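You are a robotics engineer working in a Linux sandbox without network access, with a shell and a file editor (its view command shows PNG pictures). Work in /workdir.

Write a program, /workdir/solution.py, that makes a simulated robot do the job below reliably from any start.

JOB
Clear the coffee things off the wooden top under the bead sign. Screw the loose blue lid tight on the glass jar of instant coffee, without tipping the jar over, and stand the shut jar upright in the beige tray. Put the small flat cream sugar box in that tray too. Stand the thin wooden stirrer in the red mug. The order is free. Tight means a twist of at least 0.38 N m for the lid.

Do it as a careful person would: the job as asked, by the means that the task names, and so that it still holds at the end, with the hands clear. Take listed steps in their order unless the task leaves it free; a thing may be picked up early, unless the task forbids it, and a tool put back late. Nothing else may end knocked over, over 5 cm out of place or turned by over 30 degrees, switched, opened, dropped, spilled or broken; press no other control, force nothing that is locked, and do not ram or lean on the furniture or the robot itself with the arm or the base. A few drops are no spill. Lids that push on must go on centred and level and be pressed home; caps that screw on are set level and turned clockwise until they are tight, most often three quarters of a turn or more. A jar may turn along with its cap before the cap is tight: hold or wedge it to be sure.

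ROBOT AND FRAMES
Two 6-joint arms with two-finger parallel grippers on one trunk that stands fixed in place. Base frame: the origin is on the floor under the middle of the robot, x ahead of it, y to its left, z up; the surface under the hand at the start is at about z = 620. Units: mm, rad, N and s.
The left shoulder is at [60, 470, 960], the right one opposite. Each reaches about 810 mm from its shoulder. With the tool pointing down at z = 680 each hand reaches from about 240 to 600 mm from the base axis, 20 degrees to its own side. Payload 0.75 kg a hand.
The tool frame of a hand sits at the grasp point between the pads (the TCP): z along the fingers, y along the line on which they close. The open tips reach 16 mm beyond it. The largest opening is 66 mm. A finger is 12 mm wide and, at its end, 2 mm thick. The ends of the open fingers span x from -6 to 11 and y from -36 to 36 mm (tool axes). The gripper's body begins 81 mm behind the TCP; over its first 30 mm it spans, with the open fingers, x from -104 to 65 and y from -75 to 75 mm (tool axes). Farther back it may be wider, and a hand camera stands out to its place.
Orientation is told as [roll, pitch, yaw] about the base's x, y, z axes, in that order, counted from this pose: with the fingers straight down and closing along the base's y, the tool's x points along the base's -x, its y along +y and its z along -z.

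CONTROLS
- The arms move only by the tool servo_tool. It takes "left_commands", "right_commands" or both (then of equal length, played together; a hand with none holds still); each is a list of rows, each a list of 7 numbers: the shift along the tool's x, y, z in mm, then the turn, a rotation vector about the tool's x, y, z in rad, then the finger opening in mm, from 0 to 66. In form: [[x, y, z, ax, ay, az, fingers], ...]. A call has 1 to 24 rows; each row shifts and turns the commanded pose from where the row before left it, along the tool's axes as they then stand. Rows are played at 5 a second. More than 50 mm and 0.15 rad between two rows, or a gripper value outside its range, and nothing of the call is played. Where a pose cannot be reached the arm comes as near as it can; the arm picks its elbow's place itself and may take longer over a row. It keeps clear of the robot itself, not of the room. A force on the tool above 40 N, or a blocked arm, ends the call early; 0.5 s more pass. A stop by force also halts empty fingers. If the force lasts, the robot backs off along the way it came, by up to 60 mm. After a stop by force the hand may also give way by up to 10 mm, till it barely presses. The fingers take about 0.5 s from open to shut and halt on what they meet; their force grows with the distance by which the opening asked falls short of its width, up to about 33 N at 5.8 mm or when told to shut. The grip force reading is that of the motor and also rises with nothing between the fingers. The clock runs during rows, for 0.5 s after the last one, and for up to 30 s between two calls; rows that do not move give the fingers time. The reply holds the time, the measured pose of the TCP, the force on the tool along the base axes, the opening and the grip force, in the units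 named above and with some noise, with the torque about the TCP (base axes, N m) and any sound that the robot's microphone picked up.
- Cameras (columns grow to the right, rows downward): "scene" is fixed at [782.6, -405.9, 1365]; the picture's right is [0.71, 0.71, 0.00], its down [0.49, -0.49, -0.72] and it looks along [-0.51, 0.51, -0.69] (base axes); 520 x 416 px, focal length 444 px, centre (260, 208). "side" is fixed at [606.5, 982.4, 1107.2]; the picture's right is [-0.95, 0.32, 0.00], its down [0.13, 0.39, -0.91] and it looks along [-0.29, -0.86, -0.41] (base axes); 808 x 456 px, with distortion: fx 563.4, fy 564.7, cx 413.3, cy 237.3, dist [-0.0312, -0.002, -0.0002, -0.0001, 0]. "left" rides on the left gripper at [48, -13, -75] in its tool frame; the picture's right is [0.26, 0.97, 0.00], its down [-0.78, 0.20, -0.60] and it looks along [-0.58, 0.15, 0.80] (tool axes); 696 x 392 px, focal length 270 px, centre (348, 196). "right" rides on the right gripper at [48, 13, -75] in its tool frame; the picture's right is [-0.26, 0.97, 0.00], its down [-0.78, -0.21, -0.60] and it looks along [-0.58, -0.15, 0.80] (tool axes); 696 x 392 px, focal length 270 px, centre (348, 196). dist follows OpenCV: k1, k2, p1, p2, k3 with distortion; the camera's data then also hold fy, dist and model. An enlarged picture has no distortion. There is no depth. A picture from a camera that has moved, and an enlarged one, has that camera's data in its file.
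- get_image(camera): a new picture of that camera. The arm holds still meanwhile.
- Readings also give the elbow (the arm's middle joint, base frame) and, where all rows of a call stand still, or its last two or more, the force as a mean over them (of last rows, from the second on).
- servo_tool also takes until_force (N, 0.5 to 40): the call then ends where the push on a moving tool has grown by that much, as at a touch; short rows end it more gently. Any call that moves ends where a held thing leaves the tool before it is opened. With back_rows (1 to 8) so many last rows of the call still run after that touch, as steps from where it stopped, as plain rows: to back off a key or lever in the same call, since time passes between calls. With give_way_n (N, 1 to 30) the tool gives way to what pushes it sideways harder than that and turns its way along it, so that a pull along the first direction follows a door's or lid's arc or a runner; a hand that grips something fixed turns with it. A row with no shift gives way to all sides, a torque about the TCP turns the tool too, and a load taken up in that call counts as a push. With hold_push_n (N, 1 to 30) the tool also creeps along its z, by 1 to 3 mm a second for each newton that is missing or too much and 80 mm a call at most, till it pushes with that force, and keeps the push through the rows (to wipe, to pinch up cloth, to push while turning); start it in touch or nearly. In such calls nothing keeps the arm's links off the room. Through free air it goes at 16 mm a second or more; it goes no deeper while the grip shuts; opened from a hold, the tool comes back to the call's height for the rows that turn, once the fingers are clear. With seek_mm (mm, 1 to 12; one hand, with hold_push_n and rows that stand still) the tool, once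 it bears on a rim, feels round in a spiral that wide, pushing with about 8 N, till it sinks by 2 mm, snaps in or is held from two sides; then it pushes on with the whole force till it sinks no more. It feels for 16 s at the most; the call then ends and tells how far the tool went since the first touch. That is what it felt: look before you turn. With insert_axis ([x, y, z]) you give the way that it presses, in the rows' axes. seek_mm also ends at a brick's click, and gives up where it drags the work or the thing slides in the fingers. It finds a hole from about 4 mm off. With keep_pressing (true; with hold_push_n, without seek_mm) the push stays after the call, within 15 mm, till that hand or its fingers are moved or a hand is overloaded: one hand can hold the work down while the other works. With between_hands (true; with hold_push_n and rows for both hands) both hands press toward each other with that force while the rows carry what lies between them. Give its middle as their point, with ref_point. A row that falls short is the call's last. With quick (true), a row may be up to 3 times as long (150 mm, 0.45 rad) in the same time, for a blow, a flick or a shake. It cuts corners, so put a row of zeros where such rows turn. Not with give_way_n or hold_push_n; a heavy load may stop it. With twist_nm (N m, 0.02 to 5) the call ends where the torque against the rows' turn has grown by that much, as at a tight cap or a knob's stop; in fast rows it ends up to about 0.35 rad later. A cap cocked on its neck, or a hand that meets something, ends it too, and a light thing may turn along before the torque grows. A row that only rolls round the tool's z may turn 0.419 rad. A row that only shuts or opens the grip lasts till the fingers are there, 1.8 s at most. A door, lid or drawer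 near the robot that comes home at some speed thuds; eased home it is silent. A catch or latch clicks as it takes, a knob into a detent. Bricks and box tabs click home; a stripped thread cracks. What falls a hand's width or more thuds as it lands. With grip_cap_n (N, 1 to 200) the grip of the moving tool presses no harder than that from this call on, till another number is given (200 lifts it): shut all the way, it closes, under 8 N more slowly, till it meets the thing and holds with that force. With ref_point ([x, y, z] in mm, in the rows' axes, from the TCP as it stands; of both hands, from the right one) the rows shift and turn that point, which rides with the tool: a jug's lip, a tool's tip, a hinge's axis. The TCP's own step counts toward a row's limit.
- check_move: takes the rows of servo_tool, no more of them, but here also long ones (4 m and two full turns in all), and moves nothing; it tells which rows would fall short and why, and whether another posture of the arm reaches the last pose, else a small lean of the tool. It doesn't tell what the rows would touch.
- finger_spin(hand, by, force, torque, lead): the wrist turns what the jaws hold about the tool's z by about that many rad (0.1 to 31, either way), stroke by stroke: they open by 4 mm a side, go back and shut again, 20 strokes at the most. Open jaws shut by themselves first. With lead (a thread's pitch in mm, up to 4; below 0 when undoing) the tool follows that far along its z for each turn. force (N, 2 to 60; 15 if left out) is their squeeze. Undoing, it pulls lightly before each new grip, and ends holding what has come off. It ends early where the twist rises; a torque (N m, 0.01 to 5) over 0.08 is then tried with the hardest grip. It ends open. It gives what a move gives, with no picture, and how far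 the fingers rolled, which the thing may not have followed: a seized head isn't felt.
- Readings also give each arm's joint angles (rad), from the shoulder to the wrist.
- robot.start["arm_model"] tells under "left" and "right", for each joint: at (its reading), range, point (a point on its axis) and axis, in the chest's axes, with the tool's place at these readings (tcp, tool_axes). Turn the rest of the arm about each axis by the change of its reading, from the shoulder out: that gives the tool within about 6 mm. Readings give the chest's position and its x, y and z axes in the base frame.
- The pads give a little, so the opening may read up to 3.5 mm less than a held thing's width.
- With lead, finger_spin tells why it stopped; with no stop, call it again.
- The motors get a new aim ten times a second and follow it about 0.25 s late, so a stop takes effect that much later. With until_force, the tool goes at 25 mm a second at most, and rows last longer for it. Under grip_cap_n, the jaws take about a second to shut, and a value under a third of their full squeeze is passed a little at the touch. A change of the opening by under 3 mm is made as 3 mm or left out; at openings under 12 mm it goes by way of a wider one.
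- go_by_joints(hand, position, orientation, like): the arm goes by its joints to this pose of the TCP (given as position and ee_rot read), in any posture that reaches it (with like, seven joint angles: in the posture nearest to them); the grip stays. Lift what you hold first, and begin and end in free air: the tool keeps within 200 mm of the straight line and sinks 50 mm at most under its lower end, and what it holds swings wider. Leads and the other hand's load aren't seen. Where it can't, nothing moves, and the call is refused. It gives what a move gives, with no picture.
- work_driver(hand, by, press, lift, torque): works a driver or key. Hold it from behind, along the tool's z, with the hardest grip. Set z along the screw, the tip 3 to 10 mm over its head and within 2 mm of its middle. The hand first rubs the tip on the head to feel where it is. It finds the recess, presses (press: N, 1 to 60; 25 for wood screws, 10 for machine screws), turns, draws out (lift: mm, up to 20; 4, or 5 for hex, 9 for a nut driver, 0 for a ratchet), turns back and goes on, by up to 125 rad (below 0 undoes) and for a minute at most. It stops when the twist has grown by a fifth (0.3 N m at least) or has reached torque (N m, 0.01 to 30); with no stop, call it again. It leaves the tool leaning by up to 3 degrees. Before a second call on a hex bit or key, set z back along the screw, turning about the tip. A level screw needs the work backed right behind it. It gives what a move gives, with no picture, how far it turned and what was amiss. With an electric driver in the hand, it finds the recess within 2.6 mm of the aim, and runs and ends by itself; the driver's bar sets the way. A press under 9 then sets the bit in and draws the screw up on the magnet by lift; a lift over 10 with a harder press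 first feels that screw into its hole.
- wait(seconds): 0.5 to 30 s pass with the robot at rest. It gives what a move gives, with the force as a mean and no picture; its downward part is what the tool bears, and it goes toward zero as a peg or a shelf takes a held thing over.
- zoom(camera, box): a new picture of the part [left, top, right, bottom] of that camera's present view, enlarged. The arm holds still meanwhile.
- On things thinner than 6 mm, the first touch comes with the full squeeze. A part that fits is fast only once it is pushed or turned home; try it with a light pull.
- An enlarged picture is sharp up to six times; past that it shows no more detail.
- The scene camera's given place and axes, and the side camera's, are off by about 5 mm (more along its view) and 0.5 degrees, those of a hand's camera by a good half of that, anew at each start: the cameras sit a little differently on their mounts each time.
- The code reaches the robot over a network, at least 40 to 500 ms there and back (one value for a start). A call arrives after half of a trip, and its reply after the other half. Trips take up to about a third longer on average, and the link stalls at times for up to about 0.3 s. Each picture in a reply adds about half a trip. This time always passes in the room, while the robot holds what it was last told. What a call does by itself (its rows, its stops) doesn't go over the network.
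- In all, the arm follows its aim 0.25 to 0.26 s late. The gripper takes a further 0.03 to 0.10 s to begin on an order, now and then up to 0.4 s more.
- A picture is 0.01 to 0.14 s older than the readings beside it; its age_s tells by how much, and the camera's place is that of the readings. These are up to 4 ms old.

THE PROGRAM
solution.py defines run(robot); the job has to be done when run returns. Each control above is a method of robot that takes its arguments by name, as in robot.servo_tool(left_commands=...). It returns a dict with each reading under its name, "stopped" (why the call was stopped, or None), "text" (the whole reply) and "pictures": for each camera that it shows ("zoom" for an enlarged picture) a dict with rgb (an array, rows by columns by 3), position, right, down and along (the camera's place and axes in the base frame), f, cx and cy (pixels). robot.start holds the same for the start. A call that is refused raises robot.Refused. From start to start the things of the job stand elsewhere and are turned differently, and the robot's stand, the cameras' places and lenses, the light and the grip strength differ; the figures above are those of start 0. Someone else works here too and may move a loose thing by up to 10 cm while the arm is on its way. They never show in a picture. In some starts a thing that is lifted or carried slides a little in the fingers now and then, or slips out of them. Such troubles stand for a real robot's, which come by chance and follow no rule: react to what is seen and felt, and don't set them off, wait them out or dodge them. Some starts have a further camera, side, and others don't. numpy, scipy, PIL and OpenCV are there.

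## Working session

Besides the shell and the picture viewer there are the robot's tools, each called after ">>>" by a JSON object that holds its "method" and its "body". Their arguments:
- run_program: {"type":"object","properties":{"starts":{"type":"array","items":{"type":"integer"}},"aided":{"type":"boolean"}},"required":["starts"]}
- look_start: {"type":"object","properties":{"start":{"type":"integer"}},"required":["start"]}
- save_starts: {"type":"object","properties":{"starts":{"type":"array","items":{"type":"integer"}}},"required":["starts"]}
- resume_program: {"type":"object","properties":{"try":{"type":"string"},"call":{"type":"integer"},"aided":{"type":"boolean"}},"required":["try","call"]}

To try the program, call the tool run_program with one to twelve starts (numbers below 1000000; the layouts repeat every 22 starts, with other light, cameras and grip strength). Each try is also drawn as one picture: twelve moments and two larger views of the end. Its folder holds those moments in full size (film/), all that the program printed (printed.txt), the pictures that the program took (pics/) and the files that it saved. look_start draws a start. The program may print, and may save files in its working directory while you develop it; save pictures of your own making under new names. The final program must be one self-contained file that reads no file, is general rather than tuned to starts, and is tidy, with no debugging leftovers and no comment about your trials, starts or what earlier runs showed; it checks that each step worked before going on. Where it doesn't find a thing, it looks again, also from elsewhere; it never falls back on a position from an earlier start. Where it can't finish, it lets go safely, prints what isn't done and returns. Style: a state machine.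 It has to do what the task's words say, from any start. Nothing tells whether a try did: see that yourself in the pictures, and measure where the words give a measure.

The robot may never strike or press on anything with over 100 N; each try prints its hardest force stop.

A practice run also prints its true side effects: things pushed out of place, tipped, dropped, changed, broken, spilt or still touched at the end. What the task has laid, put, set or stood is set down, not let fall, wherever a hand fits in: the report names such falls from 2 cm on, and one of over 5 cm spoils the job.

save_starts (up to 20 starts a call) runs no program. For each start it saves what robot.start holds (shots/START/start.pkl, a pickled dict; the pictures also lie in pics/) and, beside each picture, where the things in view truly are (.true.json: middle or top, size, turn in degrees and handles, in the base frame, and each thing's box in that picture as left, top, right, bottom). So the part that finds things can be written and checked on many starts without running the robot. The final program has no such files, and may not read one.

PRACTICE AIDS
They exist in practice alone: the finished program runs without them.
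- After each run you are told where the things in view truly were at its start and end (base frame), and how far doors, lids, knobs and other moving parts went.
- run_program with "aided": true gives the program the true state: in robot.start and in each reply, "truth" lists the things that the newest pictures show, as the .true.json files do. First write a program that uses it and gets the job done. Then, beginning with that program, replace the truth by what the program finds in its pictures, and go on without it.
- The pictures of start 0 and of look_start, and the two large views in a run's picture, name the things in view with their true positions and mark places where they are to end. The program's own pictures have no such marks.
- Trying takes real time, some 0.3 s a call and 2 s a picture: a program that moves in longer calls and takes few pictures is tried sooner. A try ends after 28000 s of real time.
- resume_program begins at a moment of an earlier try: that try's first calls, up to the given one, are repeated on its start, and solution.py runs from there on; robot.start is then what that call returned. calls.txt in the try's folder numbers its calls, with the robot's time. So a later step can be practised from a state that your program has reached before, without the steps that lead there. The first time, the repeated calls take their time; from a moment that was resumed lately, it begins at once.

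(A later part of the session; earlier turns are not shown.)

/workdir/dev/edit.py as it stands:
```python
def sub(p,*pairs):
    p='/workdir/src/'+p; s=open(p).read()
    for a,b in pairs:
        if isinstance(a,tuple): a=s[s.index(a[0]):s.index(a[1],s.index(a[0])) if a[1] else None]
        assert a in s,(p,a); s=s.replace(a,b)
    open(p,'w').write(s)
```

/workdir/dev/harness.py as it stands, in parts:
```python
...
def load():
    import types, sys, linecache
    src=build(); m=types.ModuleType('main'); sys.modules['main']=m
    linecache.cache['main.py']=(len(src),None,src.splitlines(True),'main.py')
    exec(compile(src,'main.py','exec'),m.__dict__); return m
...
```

```bash
cd /workdir; cat src/40_plans.py
```

```text
# ------------------------------------------------------------------------------------------------------- plans

HIGH = 880.0                        # above this height the hands are clear of all things
MARGINS = (24.0, 12.0, 4.0)         # clearances to plan with, the safest first
LEANS = (0.0, 0.2, 0.35, 0.5, 0.6, 0.7, 0.85, 1.0)
LIFTS = ((18, 34, 58, 85), (120, 190, 260))
SWINGS = sorted(np.arange(-7, 8) * 0.38, key=abs)
FURNITURE = [Thing("robot's bench", (140, 700), 0.0, 212.0, x=38), Thing("drawers", (100, 900), 0.0, 275.0, x=875),
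             Thing("coffee machine", (150, 150), 0.0, 285.0, x=710, y=-530)]
SPOTS = np.mgrid[305:530:15, -40:330:15].reshape(2, -1).T        # where things may be put down for a while

# Balls that cover the hand, as x, y, z and radius in the tool's axes; for a finger, y counts from its pad.
PALM = np.array([[0, y, -98, 18] for y in (-58, -30, 0, 30, 58)]
                + [[50, -10, -85, 18], [50, 10, -85, 18], [28, 0, -108, 22], [-45, 0, -106, 25], [-82, 0, -108, 26],
                   [0, 0, -140, 42], [0, 0, -200, 40]], float)
FINGER = np.array([[0, 2, 11, 5], [0, 4, -4, 10], [0, 6, -28, 16], [0, 8, -58, 21]], float)


def way_in(chain, thing, stance):
    """The stances that lead to a grasp: from high up to two close views, and on to the thing.

    Round things nearly fill the open fingers, which therefore come down beside them and slide over them.
    """
    beside = shifted(stance, -22 * chain.forward_of(stance))
    view = shifted(beside, -85 * chain.pose_of(stance)[1][:, 2])
    gate = raised(view, max(0.0, HIGH - view[2]))
    if thing.is_round:
        return [gate, view, raised(beside, 32), beside, stance]
    return [gate, view, raised(stance, 25), raised(stance, 18), stance]


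def way_to_wedge(chain, jar):
    """The stances in which the nearly level fingers come in astride the jar's neck, just above its shoulder."""
    stance = np.array([jar.x, jar.y, jar.foot, 1.35, 0.0])
    return [shifted(stance, UP * height - short * chain.forward_of(stance))
            for short, height in ((135, 250), (80, 200), (50, 141), (0, 141))]


def middle_grasps(thing, leans=LEANS):
    return [np.array([thing.x, thing.y, thing.foot + thing.grip.height, lean, swing])
            for lean in leans for swing in SWINGS]


def box_grasps(chain, box, by_edge=False):
    """Stances for the box, the best first.  Far off it may be taken askew, by its near part or across its length."""
    ranked = set()
    turns = ((0, 0, 0), (0, 0.28, 0.4), (0, 0.52, 0.9), (1, 0, 1.2), (1, 0.12, 1.8), (0, 0.68, 2.0))
    for (across, askew, cost), sign, end, lean in itertools.product(turns, (1, -1), (0, np.pi), LEANS):
        facing = box.yaw + across * np.pi / 2 + end
        for short in (0, 11, box.half[across] - 2) if by_edge else (0, 11):
            pinch = box.base + UP * box.grip.height - short * heading(facing)
            swing = wrap(facing + sign * askew - chain.azimuth(pinch))
            ranked.add((cost + lean + (short / 18) ** 2, *pinch, lean, swing))
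    return np.array(sorted(ranked))[:, 1:]


@dataclass
class Transfer:
    """A plan to take a thing in one stance, lift it, and leave it in another stance."""
    arm: Arm
    thing: Thing
    pick: np.ndarray
    lift: float
    place: np.ndarray
    target: Thing

    def legs(self):
        """The ways on which the thing is carried.  From one to the next, high up, the arm goes by its joints."""
        level = self.pick[2] + self.lift
        up, down = [self.pick, raised(self.pick, self.lift)], [raised(self.place, level - self.place[2]), self.place]
        return [up, down] if level > HIGH else [up + down]


@dataclass
class Capping:
    """A plan to take the lid in this stance and screw it on the jar."""
    pick: np.ndarray


@dataclass
class Tightening:
    """A plan to take the lid on the jar in this stance, wedge the jar and turn the lid tight."""
    pick: np.ndarray


class Room:
    """The things that are in the way, and the moves that clear them by a margin."""

    def __init__(self, things, margin):
        self.things, self.margin = list(things), margin

    def without(self, *things):
        return Room([other for other in self.things if other.name not in {thing.name for thing in things}], self.margin)

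    def changed(self, thing):
        return Room([*self.without(thing).things, thing], self.margin)

    def sideways(self, points):
        """For each thing: how far points lie beside it, and the height of its top."""
        return ((thing.beside(points), thing.top[2]) for thing in self.things + FURNITURE)

    def has_space(self, thing):
        """Whether a thing can stand at its place, which is in the tray if its foot is."""
        in_tray = any(other.name == TRAY.name and other.outside(thing.base) < 0 for other in self.things)
        return (in_tray == (thing.foot == TRAY_FLOOR)
                and all(out > thing.size + self.margin for out, _ in self.without(thing).sideways(thing.base)))

    def admits(self, arm, stances, opening=OPEN):
        """Whether the arm can pass through these stances."""
        path, q = [], np.zeros(6)
        for stance in between(stances, 30):
            pose = arm.chain.pose_of(stance)
            q = arm.chain.inverse(pose, q)
            if not arm.chain.allows(pose, q, self.margin / 2):
                return False
            path.append((pose, q))
        fingers = FINGER + [0, opening / 2, 0, 0]
        hand = np.vstack([PALM, fingers, fingers * [1, -1, 1, 1]])
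        balls = []
        for (position, axes), q in path:
            elbow, wrist = arm.chain.links(q)[1][2:4]
            balls.append(np.vstack([position + hand[:, :3] @ axes.T, wrist + np.outer([0.2, 0.45], elbow - wrist)]))
        balls, radii = np.array(balls), np.r_[hand[:, 3], 38, 38]
        return all((np.hypot(out, np.maximum(balls[..., 2] - top, 0)) > radii + self.margin).all()
                   for out, top in self.sideways(balls))

    def can_grasp(self, arm, thing, stance):
        way = way_in(arm.chain, thing, stance)
        return all(self.without(thing).admits(arm, part, thing.grip.opening) for part in (way[-1:], way))

    def grasps(self, arm, thing, lean):
        """The stances with this lean in which the arm can take or leave a thing by its middle."""
        return (stance for stance in middle_grasps(thing, [lean]) if self.can_grasp(arm, thing, stance))

    def least_lift(self, thing, end):
        """By how much a thing has to be lifted to clear what lies on the straight way to end."""
        crossed = [top for out, top in self.without(thing).sideways(np.linspace(thing.base, end[:3], 60))
                   if out.min() < thing.size + max(self.margin, 10)]
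        return max([thing.foot, *crossed]) - thing.foot + 12

    def can_do(self, plan):
        first, *others = plan.legs()
        return all(self.without(plan.thing).admits(plan.arm, leg, plan.thing.grip.opening)
                   for leg in [way_in(plan.arm.chain, plan.thing, plan.pick) + first, *others])

    def transfer(self, arm, thing, stances, targets):
        """A plan that takes a thing in the first possible of the stances to the first possible target, or None.

        Low ways come first, so that what slips out does not fall far.
        """
        picks = {}
        for stance in stances:
            if len(picks.get(stance[3], ())) < 2 and self.can_grasp(arm, thing, stance):
                picks.setdefault(stance[3], []).append(stance)
        leans = sorted(picks, key=lambda lean: arm.chain.strain(picks[lean][0])) if thing.is_round else picks
        for lifts, lean, target in itertools.product(LIFTS, leans, targets):
            enough = [lift for lift in lifts if lift >= self.least_lift(thing, target.base)]
            places = self.grasps(arm, target, lean) if enough else ()
            for lift, place, pick in itertools.product(enough, places, picks[lean]):
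                plan = Transfer(arm, thing, pick, lift, place, target)
                if self.can_do(plan):
                    return plan
        return None

    def spots(self, thing, near):
        """The thing at each free spot of the table, the closest to near first."""
        placed = (thing.at(point, foot=TABLE) for point in sorted(SPOTS, key=lambda point: apart(point, near)))
        return [other for other in placed if self.has_space(other)]

    def spots_in(self, tray, thing, side):
        """The thing at each free spot in the tray, beginning at the end that lies toward side."""
        best = tray.base + 58 * heading(tray.yaw) * np.sign(heading(tray.yaw) @ side)
        points = tray.base + np.mgrid[-84:85:14, -42:43:14, 0:1].reshape(3, -1).T @ rot_z(tray.yaw).T
        placed = (thing.at(point, foot=TRAY_FLOOR) for point in sorted(points, key=lambda point: apart(point, best)))
        return [other for other in placed if self.has_space(other)]


class Planner:
    """Chooses how to do each part of the job, from where the things are.  Each choice is None if there is no way."""
    BENCH = (365.0, 95.0)               # about here both hands can best work on the jar

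    def __init__(self, link, things, margin):
        self.left, self.right = link.arms
        self.things, self.room = things, Room(things.values(), margin)

    def is_handy(self, thing):
        """Whether the upright left hand has room to work above a thing."""
        return apart(thing.base, self.left.chain.shoulder) < 545 - self.room.margin / 2

    def box_to_tray(self):
        box = self.things[BOX.name]
        spots = self.room.spots_in(self.things[TRAY.name], box, heading(-np.pi / 3))
        return self.room.transfer(self.left, box, box_grasps(self.left.chain, box), spots)

    def box_relay(self):
        """Brings the box, if need be by its very edge, to where the left hand can take it with ease."""
        box = self.things[BOX.name]
        spots = [replace(spot, radius=box.radius) for spot in self.room.spots(replace(box, radius=16), self.BENCH)
                 if self.is_handy(spot) and apart(box.base, self.BENCH) > apart(spot.base, self.BENCH) + 25]
        plans = (self.room.transfer(arm, box, box_grasps(arm.chain, box, by_edge), spots)
                 for by_edge in (False, True) for arm in (self.left, self.right))
        return next(filter(None, plans), None)

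    def suits_capping(self, jar, margin):
        """Whether the left hand can turn a lid on the jar at this place while the right one wedges it."""
        way = way_to_wedge(self.right.chain, jar)
        shoulder_angle = self.right.chain.inverse(self.right.chain.pose_of(way[-1]))[1]
        return (jar.foot == TABLE and apart(jar.base, self.left.chain.shoulder) < 540 - margin
                and shoulder_angle < 1.11 - margin / 800
                and Room(self.room.things, margin).without(JAR, LID).admits(self.right, way))

    def lid_grasp(self, room=None, lid=None):
        """The stance in which the left hand takes the lid upright."""
        lid, room = lid or self.things[LID.name], room or self.room
        return next((room.without(JAR) if lid.foot > TRAY_FLOOR else room).grasps(self.left, lid, 0.0), None)

    def lid_relay(self, room=None):
        """Brings the lid to where the left hand can take it upright."""
        lid, room = self.things[LID.name], room or self.room
        spots = [spot for spot in room.spots(lid, lid.base) if self.is_handy(spot)
                 and apart(spot.base, lid.base) > 10 and self.lid_grasp(room, spot) is not None]
        plans = [room.transfer(arm, lid, middle_grasps(lid), spots) for arm in (self.left, self.right)]
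        return min(filter(None, plans), key=lambda plan: plan.lift / 100 + plan.pick[3], default=None)

    def jar_shift(self):
        """Brings the jar to where it can be capped and does not block the lid."""
        jar = self.things[JAR.name]
        spots = [spot for spot in self.room.spots(jar, self.BENCH) if self.suits_capping(spot, self.room.margin)]
        arms = sorted((self.left, self.right), key=lambda arm: apart(jar.base, arm.chain.shoulder))
        for spot in spots:
            plan = next(filter(None, (self.room.transfer(arm, jar, middle_grasps(jar), [spot]) for arm in arms)), None)
            room = self.room.changed(spot)
            if plan and (LID.name not in self.things or self.lid_grasp(room) is not None or self.lid_relay(room)):
                return plan
        return None

    def lid_to_jar(self):
        """The next step toward a tight lid."""
        jar = self.things[JAR.name]
        if not self.suits_capping(jar, self.room.margin / 2 - 3):
            return self.jar_shift()
        if LID.name not in self.things:
            swing = self.right.chain.azimuth(jar.base) - self.left.chain.azimuth(jar.base) - 0.65
            return Tightening(np.array([jar.x, jar.y, jar.foot + jar.grip.height, 0.0, swing]))
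        pick = self.lid_grasp()
        return Capping(pick) if pick is not None else self.lid_relay() or self.jar_shift()

    def jar_to_tray(self):
        jar = self.things[JAR.name]
        spots = self.room.spots_in(self.things[TRAY.name], jar, heading(2 * np.pi / 3))
        return self.room.transfer(self.left, jar, middle_grasps(jar), spots)

    def stirrer_to_mug(self):
        """Takes the stirrer by one end and tips the hand till the other end hangs into the mug."""
        stirrer, mug = self.things[STIRRER.name], self.things[MUG.name]
        for tipping, arm, lean, end in itertools.product((1.45, 1.3, 1.15), (self.right, self.left),
                                                         (-0.35, -0.15, 0.0, 0.2), (0, np.pi)):
            pinch = stirrer.base + 52 * heading(stirrer.yaw + end) + UP * stirrer.grip.height
            pick = np.array([*pinch, lean, wrap(stirrer.yaw + end - arm.chain.azimuth(pinch))])
            for swing in SWINGS if self.room.can_grasp(arm, stirrer, pick) else ():
                place = np.array([mug.x, mug.y, MUG_FLOOR + 4 + 117 * np.sin(tipping), lean + tipping, swing])
                place = shifted(place, 72 * np.cos(tipping) * arm.chain.forward_of(place))
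                plan = Transfer(arm, stirrer, pick, 300, place, stirrer.at(mug.base, foot=MUG_FLOOR))
                if self.room.can_do(plan):
                    return plan
        return None
```

```bash
cd /workdir; cat src/50_skills.py src/60_job.py
```

```text
# ------------------------------------------------------------------------------------------------------ skills

REST = {"left": np.array([300, 400, 960, 0.45, -0.97]), "right": np.array([330, -330, 960, 0.45, 0.85])}
TIGHT = 0.58                        # N m; the twist to reach, well over the 0.38 asked for


def taken_along(chain, stance, before, after):
    """The stance for a thing that stands a little differently than was thought."""
    turn = after.yaw - before.yaw
    pads = after.base + rot_z(turn) @ (stance[:3] - before.base)
    return np.array([*pads, stance[3], stance[4] + turn + chain.azimuth(stance) - chain.azimuth(pads)])


def turned(pose, centre, angle):
    """A pose after a turn about the upright through centre."""
    return centre + rot_z(angle) @ (pose[0] - centre), rot_z(angle) @ pose[1]


class Hands:
    """What the hands can do with the things as these were last seen.  A skill that fails raises Setback."""

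    def __init__(self, link):
        self.link, self.things = link, {}
        self.left, self.right = link.arms
        self.borne = None               # the plan that would put back what a hand has lifted

    def watch(self, *held):
        """Makes sure that the bigger things still stand where they were seen."""
        shots = [arm.shoot() for arm in self.link.arms]
        for name in {JAR.name, MUG.name, TRAY.name} - {thing.name for thing in held}:
            print("   watch", name, np.round(shares(is_wood, shots, core(self.things[name], np.array([0.2, 0.8]) * min(self.things[name].height, 95), 9)), 2), end="")  # DEV
            if has_gone(self.things[name], shots):
                raise Setback(f"the {name} has been moved")

    @staticmethod
    def look_at(thing, shots, span, ways=None):
        quality, seen = refine(thing, shots, span, ways)
        print(f"   look {thing.name} q {quality:.2f} d {(seen.base - thing.base).round(1)} tilt {seen.roll:.3f} {seen.pitch:.3f}")  # DEV
        if quality < 0.4:
            raise Setback(f"the {thing.name} is not where it was expected")
        return seen

    @staticmethod
    def holds(arm, thing):
        return thing.grip.widths[0] < arm.width() < thing.grip.widths[1]

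    def take(self, arm, thing, stance):
        """Grasps a thing after a close look at it; gives the thing as seen and the stance as taken."""
        gate, view = way_in(arm.chain, thing, stance)[:2]
        arm.opening = thing.grip.opening
        arm.go(gate)
        self.watch()
        arm.move(view, rest=1)
        seen = self.look_at(thing, [arm.shoot()], 12)
        stance = taken_along(arm.chain, stance, thing, seen)
        hover, entry = way_in(arm.chain, seen, stance)[2:4]
        arm.move(hover, step=20, rest=1)
        if abs((self.look_at(seen, [arm.shoot()], 8).base - seen.base) @ arm.pose()[1][:, 1]) > 4:
            raise Setback(f"the {thing.name} has been moved")
        arm.move(entry, step=12)
        arm.settle(arm.chain.pose_of(entry))
        arm.move(stance, step=5, free=False)
        print("   at grasp", (arm.stance() - stance).round(2), arm.reading("force"))  # DEV
        arm.grip(0, thing.grip.force)
        print("   width", arm.width(), arm.reading("grip_force"))  # DEV
        if not self.holds(arm, thing):
            raise Setback(f"the fingers missed the {thing.name}")
        return seen, stance

    def lift(self, arm, thing, level):
        """Lifts what the hand holds, and pulls harder as long as friction keeps it below that level."""
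        arm.load = -thing.grip.weight
        goal = raised(arm.stance(), level - arm.stance()[2])
        arm.move(goal, step=8 if thing.grip.weight else 25)
        for _ in range(4):
            short = level - arm.stance()[2]
            if short > 4:
                arm.press([arm.chain.pose_of(goal)] * 2, arm.load - min(short / 2, 4))
        print("   lifted", (arm.stance() - goal).round(1), arm.load, arm.reading("force"))  # DEV
        if not self.holds(arm, thing):
            raise Setback(f"the {thing.name} slipped out of the fingers")
        if level - arm.stance()[2] > 10:
            raise Setback(f"the {thing.name} could not be lifted")

    def bring(self, plan):
        """Lifts what the hand holds and takes it to above its place."""
        level = plan.pick[2] + plan.lift
        self.lift(plan.arm, plan.thing, level)
        above = raised(plan.place, level - plan.place[2])
        if level > HIGH:
            plan.arm.go(above)
        else:
            plan.arm.move(above, step=20)
        if not self.holds(plan.arm, plan.thing):
            raise Setback(f"the {plan.thing.name} slipped out of the fingers")

    def set_down(self, arm, thing, stance):
        arm.load = -thing.grip.weight
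        arm.move(raised(stance, 10), step=18)
        arm.settle(arm.chain.pose_of(raised(stance, 10)), tolerance=2.5, tries=2)
        arm.load = 0.0
        arm.move(raised(stance, 1 if thing.height < 20 else -1), step=3, rest=1, free=False)
        print("   set down", (arm.stance() - stance).round(2), arm.reading("force"))  # DEV

    def withdraw(self, arm):
        """Lets go, draws the hand back along its fingers, lifts it and sends it to its rest."""
        arm.load = 0.0
        if arm.opening == 0:
            arm.grip(min(arm.width() + 12, OPEN))
        stance = arm.stance()
        if stance[2] < HIGH - 10:
            back = shifted(stance, -45 * arm.pose()[1][:, 2])
            arm.move(back, step=12, free=False)
            arm.move(raised(back, max(0.0, HIGH - back[2])))
        arm.go(REST[arm.side])
        if arm.opening < OPEN:
            arm.grip(OPEN)

    def transfer(self, plan):
        seen, pick = self.take(plan.arm, plan.thing, plan.pick)
        self.borne = Transfer(plan.arm, seen, pick, plan.lift, pick, seen)
        self.bring(plan)
        self.watch(plan.thing)
        self.set_down(plan.arm, plan.thing, plan.place)
        self.watch(plan.thing)
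        self.borne = None
        self.withdraw(plan.arm)

    def let_go(self):
        """Puts back what is still held, and brings both hands to rest."""
        plan, self.borne = self.borne, None
        if plan:
            plan.arm.grip(0, plan.thing.grip.force)
        if plan and self.holds(plan.arm, plan.thing):
            self.bring(plan)
            self.set_down(plan.arm, plan.thing, plan.place)
        for arm in (self.right, self.left):
            self.withdraw(arm)

    # The lid

    def cap(self, plan):
        """Takes the lid, hooks it over the jar's rim and runs it down the thread."""
        arm, jar, lid = self.left, self.things[JAR.name], self.things[LID.name]
        jar = self.measure_jar(arm, jar) if lid.foot <= TRAY_FLOOR else jar
        lid, pick = self.take(arm, lid, plan.pick)
        self.borne = Transfer(arm, lid, pick, 830 - pick[2], pick, lid)
        self.lift(arm, lid, 830)
        arm.move(np.array([jar.x, jar.y, 830, 0, 2.65]), step=25, rest=1)
        self.watch()
        hold = self.measure_hold(arm)
        self.hook(arm, jar, hold)
        self.watch()
        self.borne = None
        self.run_down(arm, hold)
        self.withdraw(arm)

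    def measure_jar(self, arm, jar):
        """The jar as close looks at its rim from two sides show it."""
        shots = []
        for swing in (0.0, 1.6):
            view = np.array([jar.x, jar.y, HIGH, 0, swing])
            arm.go(shifted(view, -22 * arm.chain.forward_of(view)))
            shots.append(arm.shoot())
        return self.look_at(jar, shots, 12)

    def measure_hold(self, arm):
        """The middle of the held lid's mouth, in the tool's axes."""
        shot = arm.shoot()
        position, axes = arm.pose()
        mouth = position + (PAD + LID.grip.height) * axes[:, 2]
        lid = LID.at(mouth, foot=mouth[2])
        lid = self.look_at(lid, [shot], 9, in_space(lid, shot))
        print("   hold", (axes.T @ (lid.base - position)).round(1))  # DEV
        if np.linalg.norm(lid.base - mouth) > 7:
            raise Setback("the lid has slid in the fingers")
        return axes.T @ (lid.base - position)

    @staticmethod
    def hook(arm, jar, hold):
        """Dips one edge of the lid beside the rim, draws it against the neck and levels the lid over the neck."""
        outward = heading(arm.chain.azimuth(jar.base))
        upright = arm.chain.pose_of(arm.stance() * [1, 1, 1, 0, 1])[1]

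        def pose(tilt, aside, depth):
            axes = from_rotvec(-tilt * outward) @ upright
            mouth = jar.top + aside * np.cross(UP, outward) + UP * (30 * np.sin(tilt) - depth)
            return mouth - axes @ hold, axes

        arm.line(pose(0.25, 7, -3), step=12)
        arm.settle(pose(0.25, 7, -3))
        dip = [(0.25, 7, depth) for depth in (0, 3, 5)]
        draw = [(0.25, aside, 5) for aside in np.linspace(7, -4, 6)]
        flatten = [(0.25 * (1 - part), -4, 5 + 2 * part) for part in np.linspace(0, 1, 8)]
        arm.follow([pose(*step) for step in dip + draw + flatten], free=False)
        arm.follow([pose(0, *step) for step in ((-2, 8), (0, 10), (0, 13), (0, 16), (0, 19))], rest=1, free=False)
        position, axes = arm.pose()
        depth = jar.top[2] - (position + axes @ hold)[2]
        print("   hooked depth %.1f" % depth, (position - pose(0, 0, 19)[0]).round(1), arm.reading("force"))  # DEV
        if depth < 15:
            raise Setback("the lid did not go over the neck")

    @staticmethod
    def run_down(arm, hold):
        """Presses the lid down and turns it till the jar turns along."""
        start = arm.pose()
        centre = start[0] + start[1] @ hold
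        arm.press([start] * 3, (5, 10, 15))
        print("   pressed", (arm.pose()[0] - start[0]).round(1), arm.reading("force"))  # DEV
        poses = [turned((start[0] - UP * min(3.0, 0.64 * angle), start[1]), centre, -angle)
                 for angle in np.linspace(0.1, 4.7, 40)]
        stopped = arm.press(poses, 15)
        print("   run down", (arm.pose()[0] - poses[-1][0]).round(1), arm.reading("force"), arm.reading("ft_torque"), (arm.joints() - arm.chain.inverse(poses[-1]) - arm.lead).round(3))  # DEV
        if stopped:
            raise Setback(f"the left arm was stopped: {stopped}")
        arm.press([poses[-1]] * 2, (7, 0))

    def tighten(self, plan):
        """Holds the lid, wedges the jar with the other hand and turns the lid till the twist says that it is tight."""
        gate, near, _, _ = way_to_wedge(self.right.chain, self.things[JAR.name])
        self.right.go(gate)
        jar, pick = self.take(self.left, self.things[JAR.name], plan.pick)
        try:
            self.straddle(jar)
            self.twist(jar, pick)
        finally:
            self.left.press([self.left.pose()], 0)
            self.right.load, stance = 0.0, self.right.stance()
            self.right.move(shifted(stance, -45 * self.right.chain.forward_of(stance)), step=6, free=False)
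            self.right.move(near, gate, step=20)
        self.withdraw(self.right)
        self.withdraw(self.left)

    def straddle(self, jar):
        """Brings the right hand's open fingers astride the jar's neck."""
        arm = self.right
        _, near, entry, astride = way_to_wedge(arm.chain, jar)
        forward = arm.chain.forward_of(astride)
        arm.move(near, entry, step=15, rest=1)
        across = np.cross(UP, forward)
        astride = shifted(astride, across * (across @ (self.look_at(jar, [arm.shoot()], 6, np.eye(6)[:3]).base - jar.base)))
        close = shifted(astride, -30 * forward)
        arm.move(close, step=7)
        arm.settle(arm.chain.pose_of(close))
        arm.move(astride, step=5, free=False)
        print("   astride", (arm.stance() - astride).round(1), arm.reading("force"))  # DEV
        if apart(arm.stance(), astride) > 5:
            raise Setback("the fingers did not get astride the jar")

    def twist(self, jar, pick):
        """Wedges the right hand's fingers down on the jar's shoulder and turns the lid till it has stopped twice."""
        left, right, stops = self.left, self.right, 0
        while stops < 2:
            if pick[4] - left.stance()[4] > 0.7 + 0.25 * stops:
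                raise Setback("the lid is not tight yet")
            start = left.pose()
            turn = [turned(start, jar.base, -0.02 * row) for row in range(1, 11 if stops else 25)]
            stopped = (left.press([start] * 3, (6, 12, 18)) or right.press([right.pose()] * 2, (4, 8))
                       or right.press([right.pose()] * 2, (10, 12), rest=1))
            print("   wedged", right.stance()[2].round(1), right.reading("force"), stopped)  # DEV
            if not stopped and abs(right.stance()[2] - jar.foot - 138) > 7:
                raise Setback("the fingers do not bear on the jar's shoulder")
            stopped = stopped or left.press(turn, 18, twist_nm=TIGHT)
            print("   twist %.3f" % (pick[4] - left.stance()[4]), left.reading("ft_torque"), (stopped or "")[:50])  # DEV
            if stopped and "torque" not in stopped:
                raise Setback(f"tightening was stopped: {stopped}")
            stops = stops + 1 if stopped else 0


# ----------------------------------------------------------------------------------------------- state machine

MAX_DEV = 5  # DEV
class Job:
    """The state machine.  Each state is a method that returns the next state, or None at the end."""
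    TRIES = 12                          # for each kind of step
    SETBACKS = 25                       # in all

    def __init__(self, robot):
        self.link = Link(robot)
        self.hands = Hands(self.link)
        self.things = {}
        self.top = None                 # the cells of the wooden top, known once the arms are calibrated
        self.tight = False
        self.set_down = set()           # the things that were last let go at rest, not in a slip
        self.plan = None
        self.tries = Counter()

    def run(self):
        state = self.calibrate
        while state:
            try:
                state = state()
            except Setback as setback:
                print(f"Setback: {setback}.")
                self.tries[Setback] += 1
                if self.tries[Setback] > MAX_DEV: return  # DEV
                state = self.recover if self.tries[Setback] <= self.SETBACKS else self.give_up

    def photograph(self, views):
        shots = []
        for number, view in enumerate(views):
            for arm in self.link.arms:
                if number == 0:
                    arm.jump(view_pose(arm, view))
                arm.line(view_pose(arm, view), rest=1)
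            shots += [arm.shoot() for arm in self.link.arms]
        return shots

    def recognise(self, shots):
        """Finds the things in the shots and tells whether it found them all."""
        free = self.top.copy()
        tray = locate(TRAY, shots, free)
        mug, jar = locate(MUG, shots, free), locate(JAR, shots, free, tray)
        lid = (jar and find_lid_on(jar, shots)) or locate(LID, shots, free, tray)
        box = locate(BOX, shots, free, tray)
        shut = bool(jar and lid and jar.foot + 130 < lid.foot < jar.foot + 149)
        if mug and holds_stirrer(mug, shots):
            stirrer = STIRRER.at(mug.base, foot=MUG_FLOOR)
        else:
            stirrer = locate(STIRRER, shots, free, tray)
        if shut:
            jar, lid = SHUT_JAR.at(lid.base, foot=jar.foot), None
        elif jar:
            jar = by_its_rim(jar, shots)
        found = [tray, jar, mug, mug and find_handle(mug, shots), lid, box, stirrer]
        self.things = self.hands.things = {thing.name: thing for thing in found if thing}
        return len(self.things) + shut == len(found)

    def is_stowed(self, thing, foot):
        return thing.name in self.set_down and thing.name in self.things and self.things[thing.name].foot == foot

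    def undone(self):
        """The parts of the job that the last look did not show to be done."""
        shut = JAR.name in self.things and self.things[JAR.name].height == SHUT_JAR.height
        parts = {"screw the lid tight": shut and self.tight,
                 "stand the jar in the tray": self.is_stowed(JAR, TRAY_FLOOR),
                 "put the sugar box in the tray": self.is_stowed(BOX, TRAY_FLOOR),
                 "stand the stirrer in the mug": self.is_stowed(STIRRER, MUG_FLOOR)}
        return [part for part, done in parts.items() if not done]

    def choices(self):
        """The kinds of step that are due, each with a margin to plan it with, the most welcome first."""
        things = self.things
        if not {JAR.name, MUG.name, TRAY.name} <= set(things):
            return
        box_due = BOX.name in things and not self.is_stowed(BOX, TRAY_FLOOR)
        shut = things[JAR.name].height == SHUT_JAR.height
        if box_due:
            yield from itertools.product([Planner.box_to_tray], MARGINS[:2])
        if not (shut and self.tight) and (shut or LID.name in things):
            yield from itertools.product([Planner.lid_to_jar], MARGINS)
        elif shut and not self.is_stowed(JAR, TRAY_FLOOR):
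            yield from itertools.product([Planner.jar_to_tray], MARGINS)
        if box_due:
            yield from itertools.product([Planner.box_relay, Planner.box_to_tray], MARGINS)
        if STIRRER.name in things and things[STIRRER.name].foot != MUG_FLOOR:
            yield from itertools.product([Planner.stirrer_to_mug], MARGINS)

    # The states

    def calibrate(self):
        shots = self.photograph(VIEWS)
        for arm in self.link.arms:
            learn_look(arm.eye, [shot for shot in shots if shot.eye is arm.eye])
        if Calibration(self.link.arms, shots).apply() < 0.6:
            raise Setback("the pictures do not fit together")
        self.top = find_top(shots)
        return self.decide if self.recognise(shots) else self.survey

    def survey(self):
        """Looks at the top again, and from further places as long as a thing is missing."""
        shots = []
        for views in (VIEWS[:4], VIEWS[4:]):
            shots += self.photograph(views)
            if self.recognise(shots):
                break
        return self.decide

    def decide(self):
        for arm in self.link.arms:
            arm.go(REST[arm.side])
        for step, margin in self.choices():
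            self.plan = self.tries[step] < self.TRIES and step(Planner(self.link, self.things, margin))
            if self.plan:
                print("STEP", self.link.reply["time_s"], step.__name__, margin, type(self.plan).__name__, self.plan.pick.round(2), *([self.plan.arm.side, self.plan.thing.name, self.plan.lift, self.plan.place.round(2)] if isinstance(self.plan, Transfer) else []))  # DEV
                self.tries[step] += 1
                return {Transfer: self.transfer, Capping: self.cap, Tightening: self.tighten}[type(self.plan)]
        return self.finish

    def transfer(self):
        self.set_down.discard(self.plan.thing.name)
        self.hands.transfer(self.plan)
        self.set_down.add(self.plan.thing.name)
        return self.survey

    def cap(self):
        self.tight = False
        self.hands.cap(self.plan)
        return self.survey

    def tighten(self):
        self.hands.tighten(self.plan)
        self.tight = True
        return self.survey

    def recover(self):
        self.hands.let_go()
        return self.calibrate if self.top is None else self.survey

    def give_up(self):
        with contextlib.suppress(Setback):
            self.hands.let_go()
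        return self.finish

    def finish(self):
        undone = self.undone()
        print("Not done: " + "; ".join(undone) + "." if undone else "The job is done.")


def run(robot):
    Job(robot).run()
```

```bash
cd /workdir; cat dev/edit.py; ls runs | tail -30; df -h . | tail -1
```

```text
def sub(p,*pairs):
    p='/workdir/src/'+p; s=open(p).read()
    for a,b in pairs:
        if isinstance(a,tuple): a=s[s.index(a[0]):s.index(a[1],s.index(a[0])) if a[1] else None]
        assert a in s,(p,a); s=s.replace(a,b)
    open(p,'w').write(s)
039_start5
039_start6
039_start7
039_start8
039_start9
040_start0
040_start1
040_start2
040_start3
040_start4
040_start5
041_start2
042_start2
043_start2
043_start3
043_start4
044_start0
044_start1
044_start10
044_start11
044_start15
044_start3
044_start5
044_start6
044_start7
044_start8
044_start9
045_start7
046_start7
047_start7
/dev/vda        252G  4.1G   78G   6% /
```

```bash
cd /workdir/dev; python3 - <<'E'
from edit import sub
sub('50_skills.py',("if quality < 0.4:","if quality < (0.28 if thing.look.line else 0.4):"))
E
python3 -c "
import harness; harness.load(); print('ok')"
```

```text
ok
```

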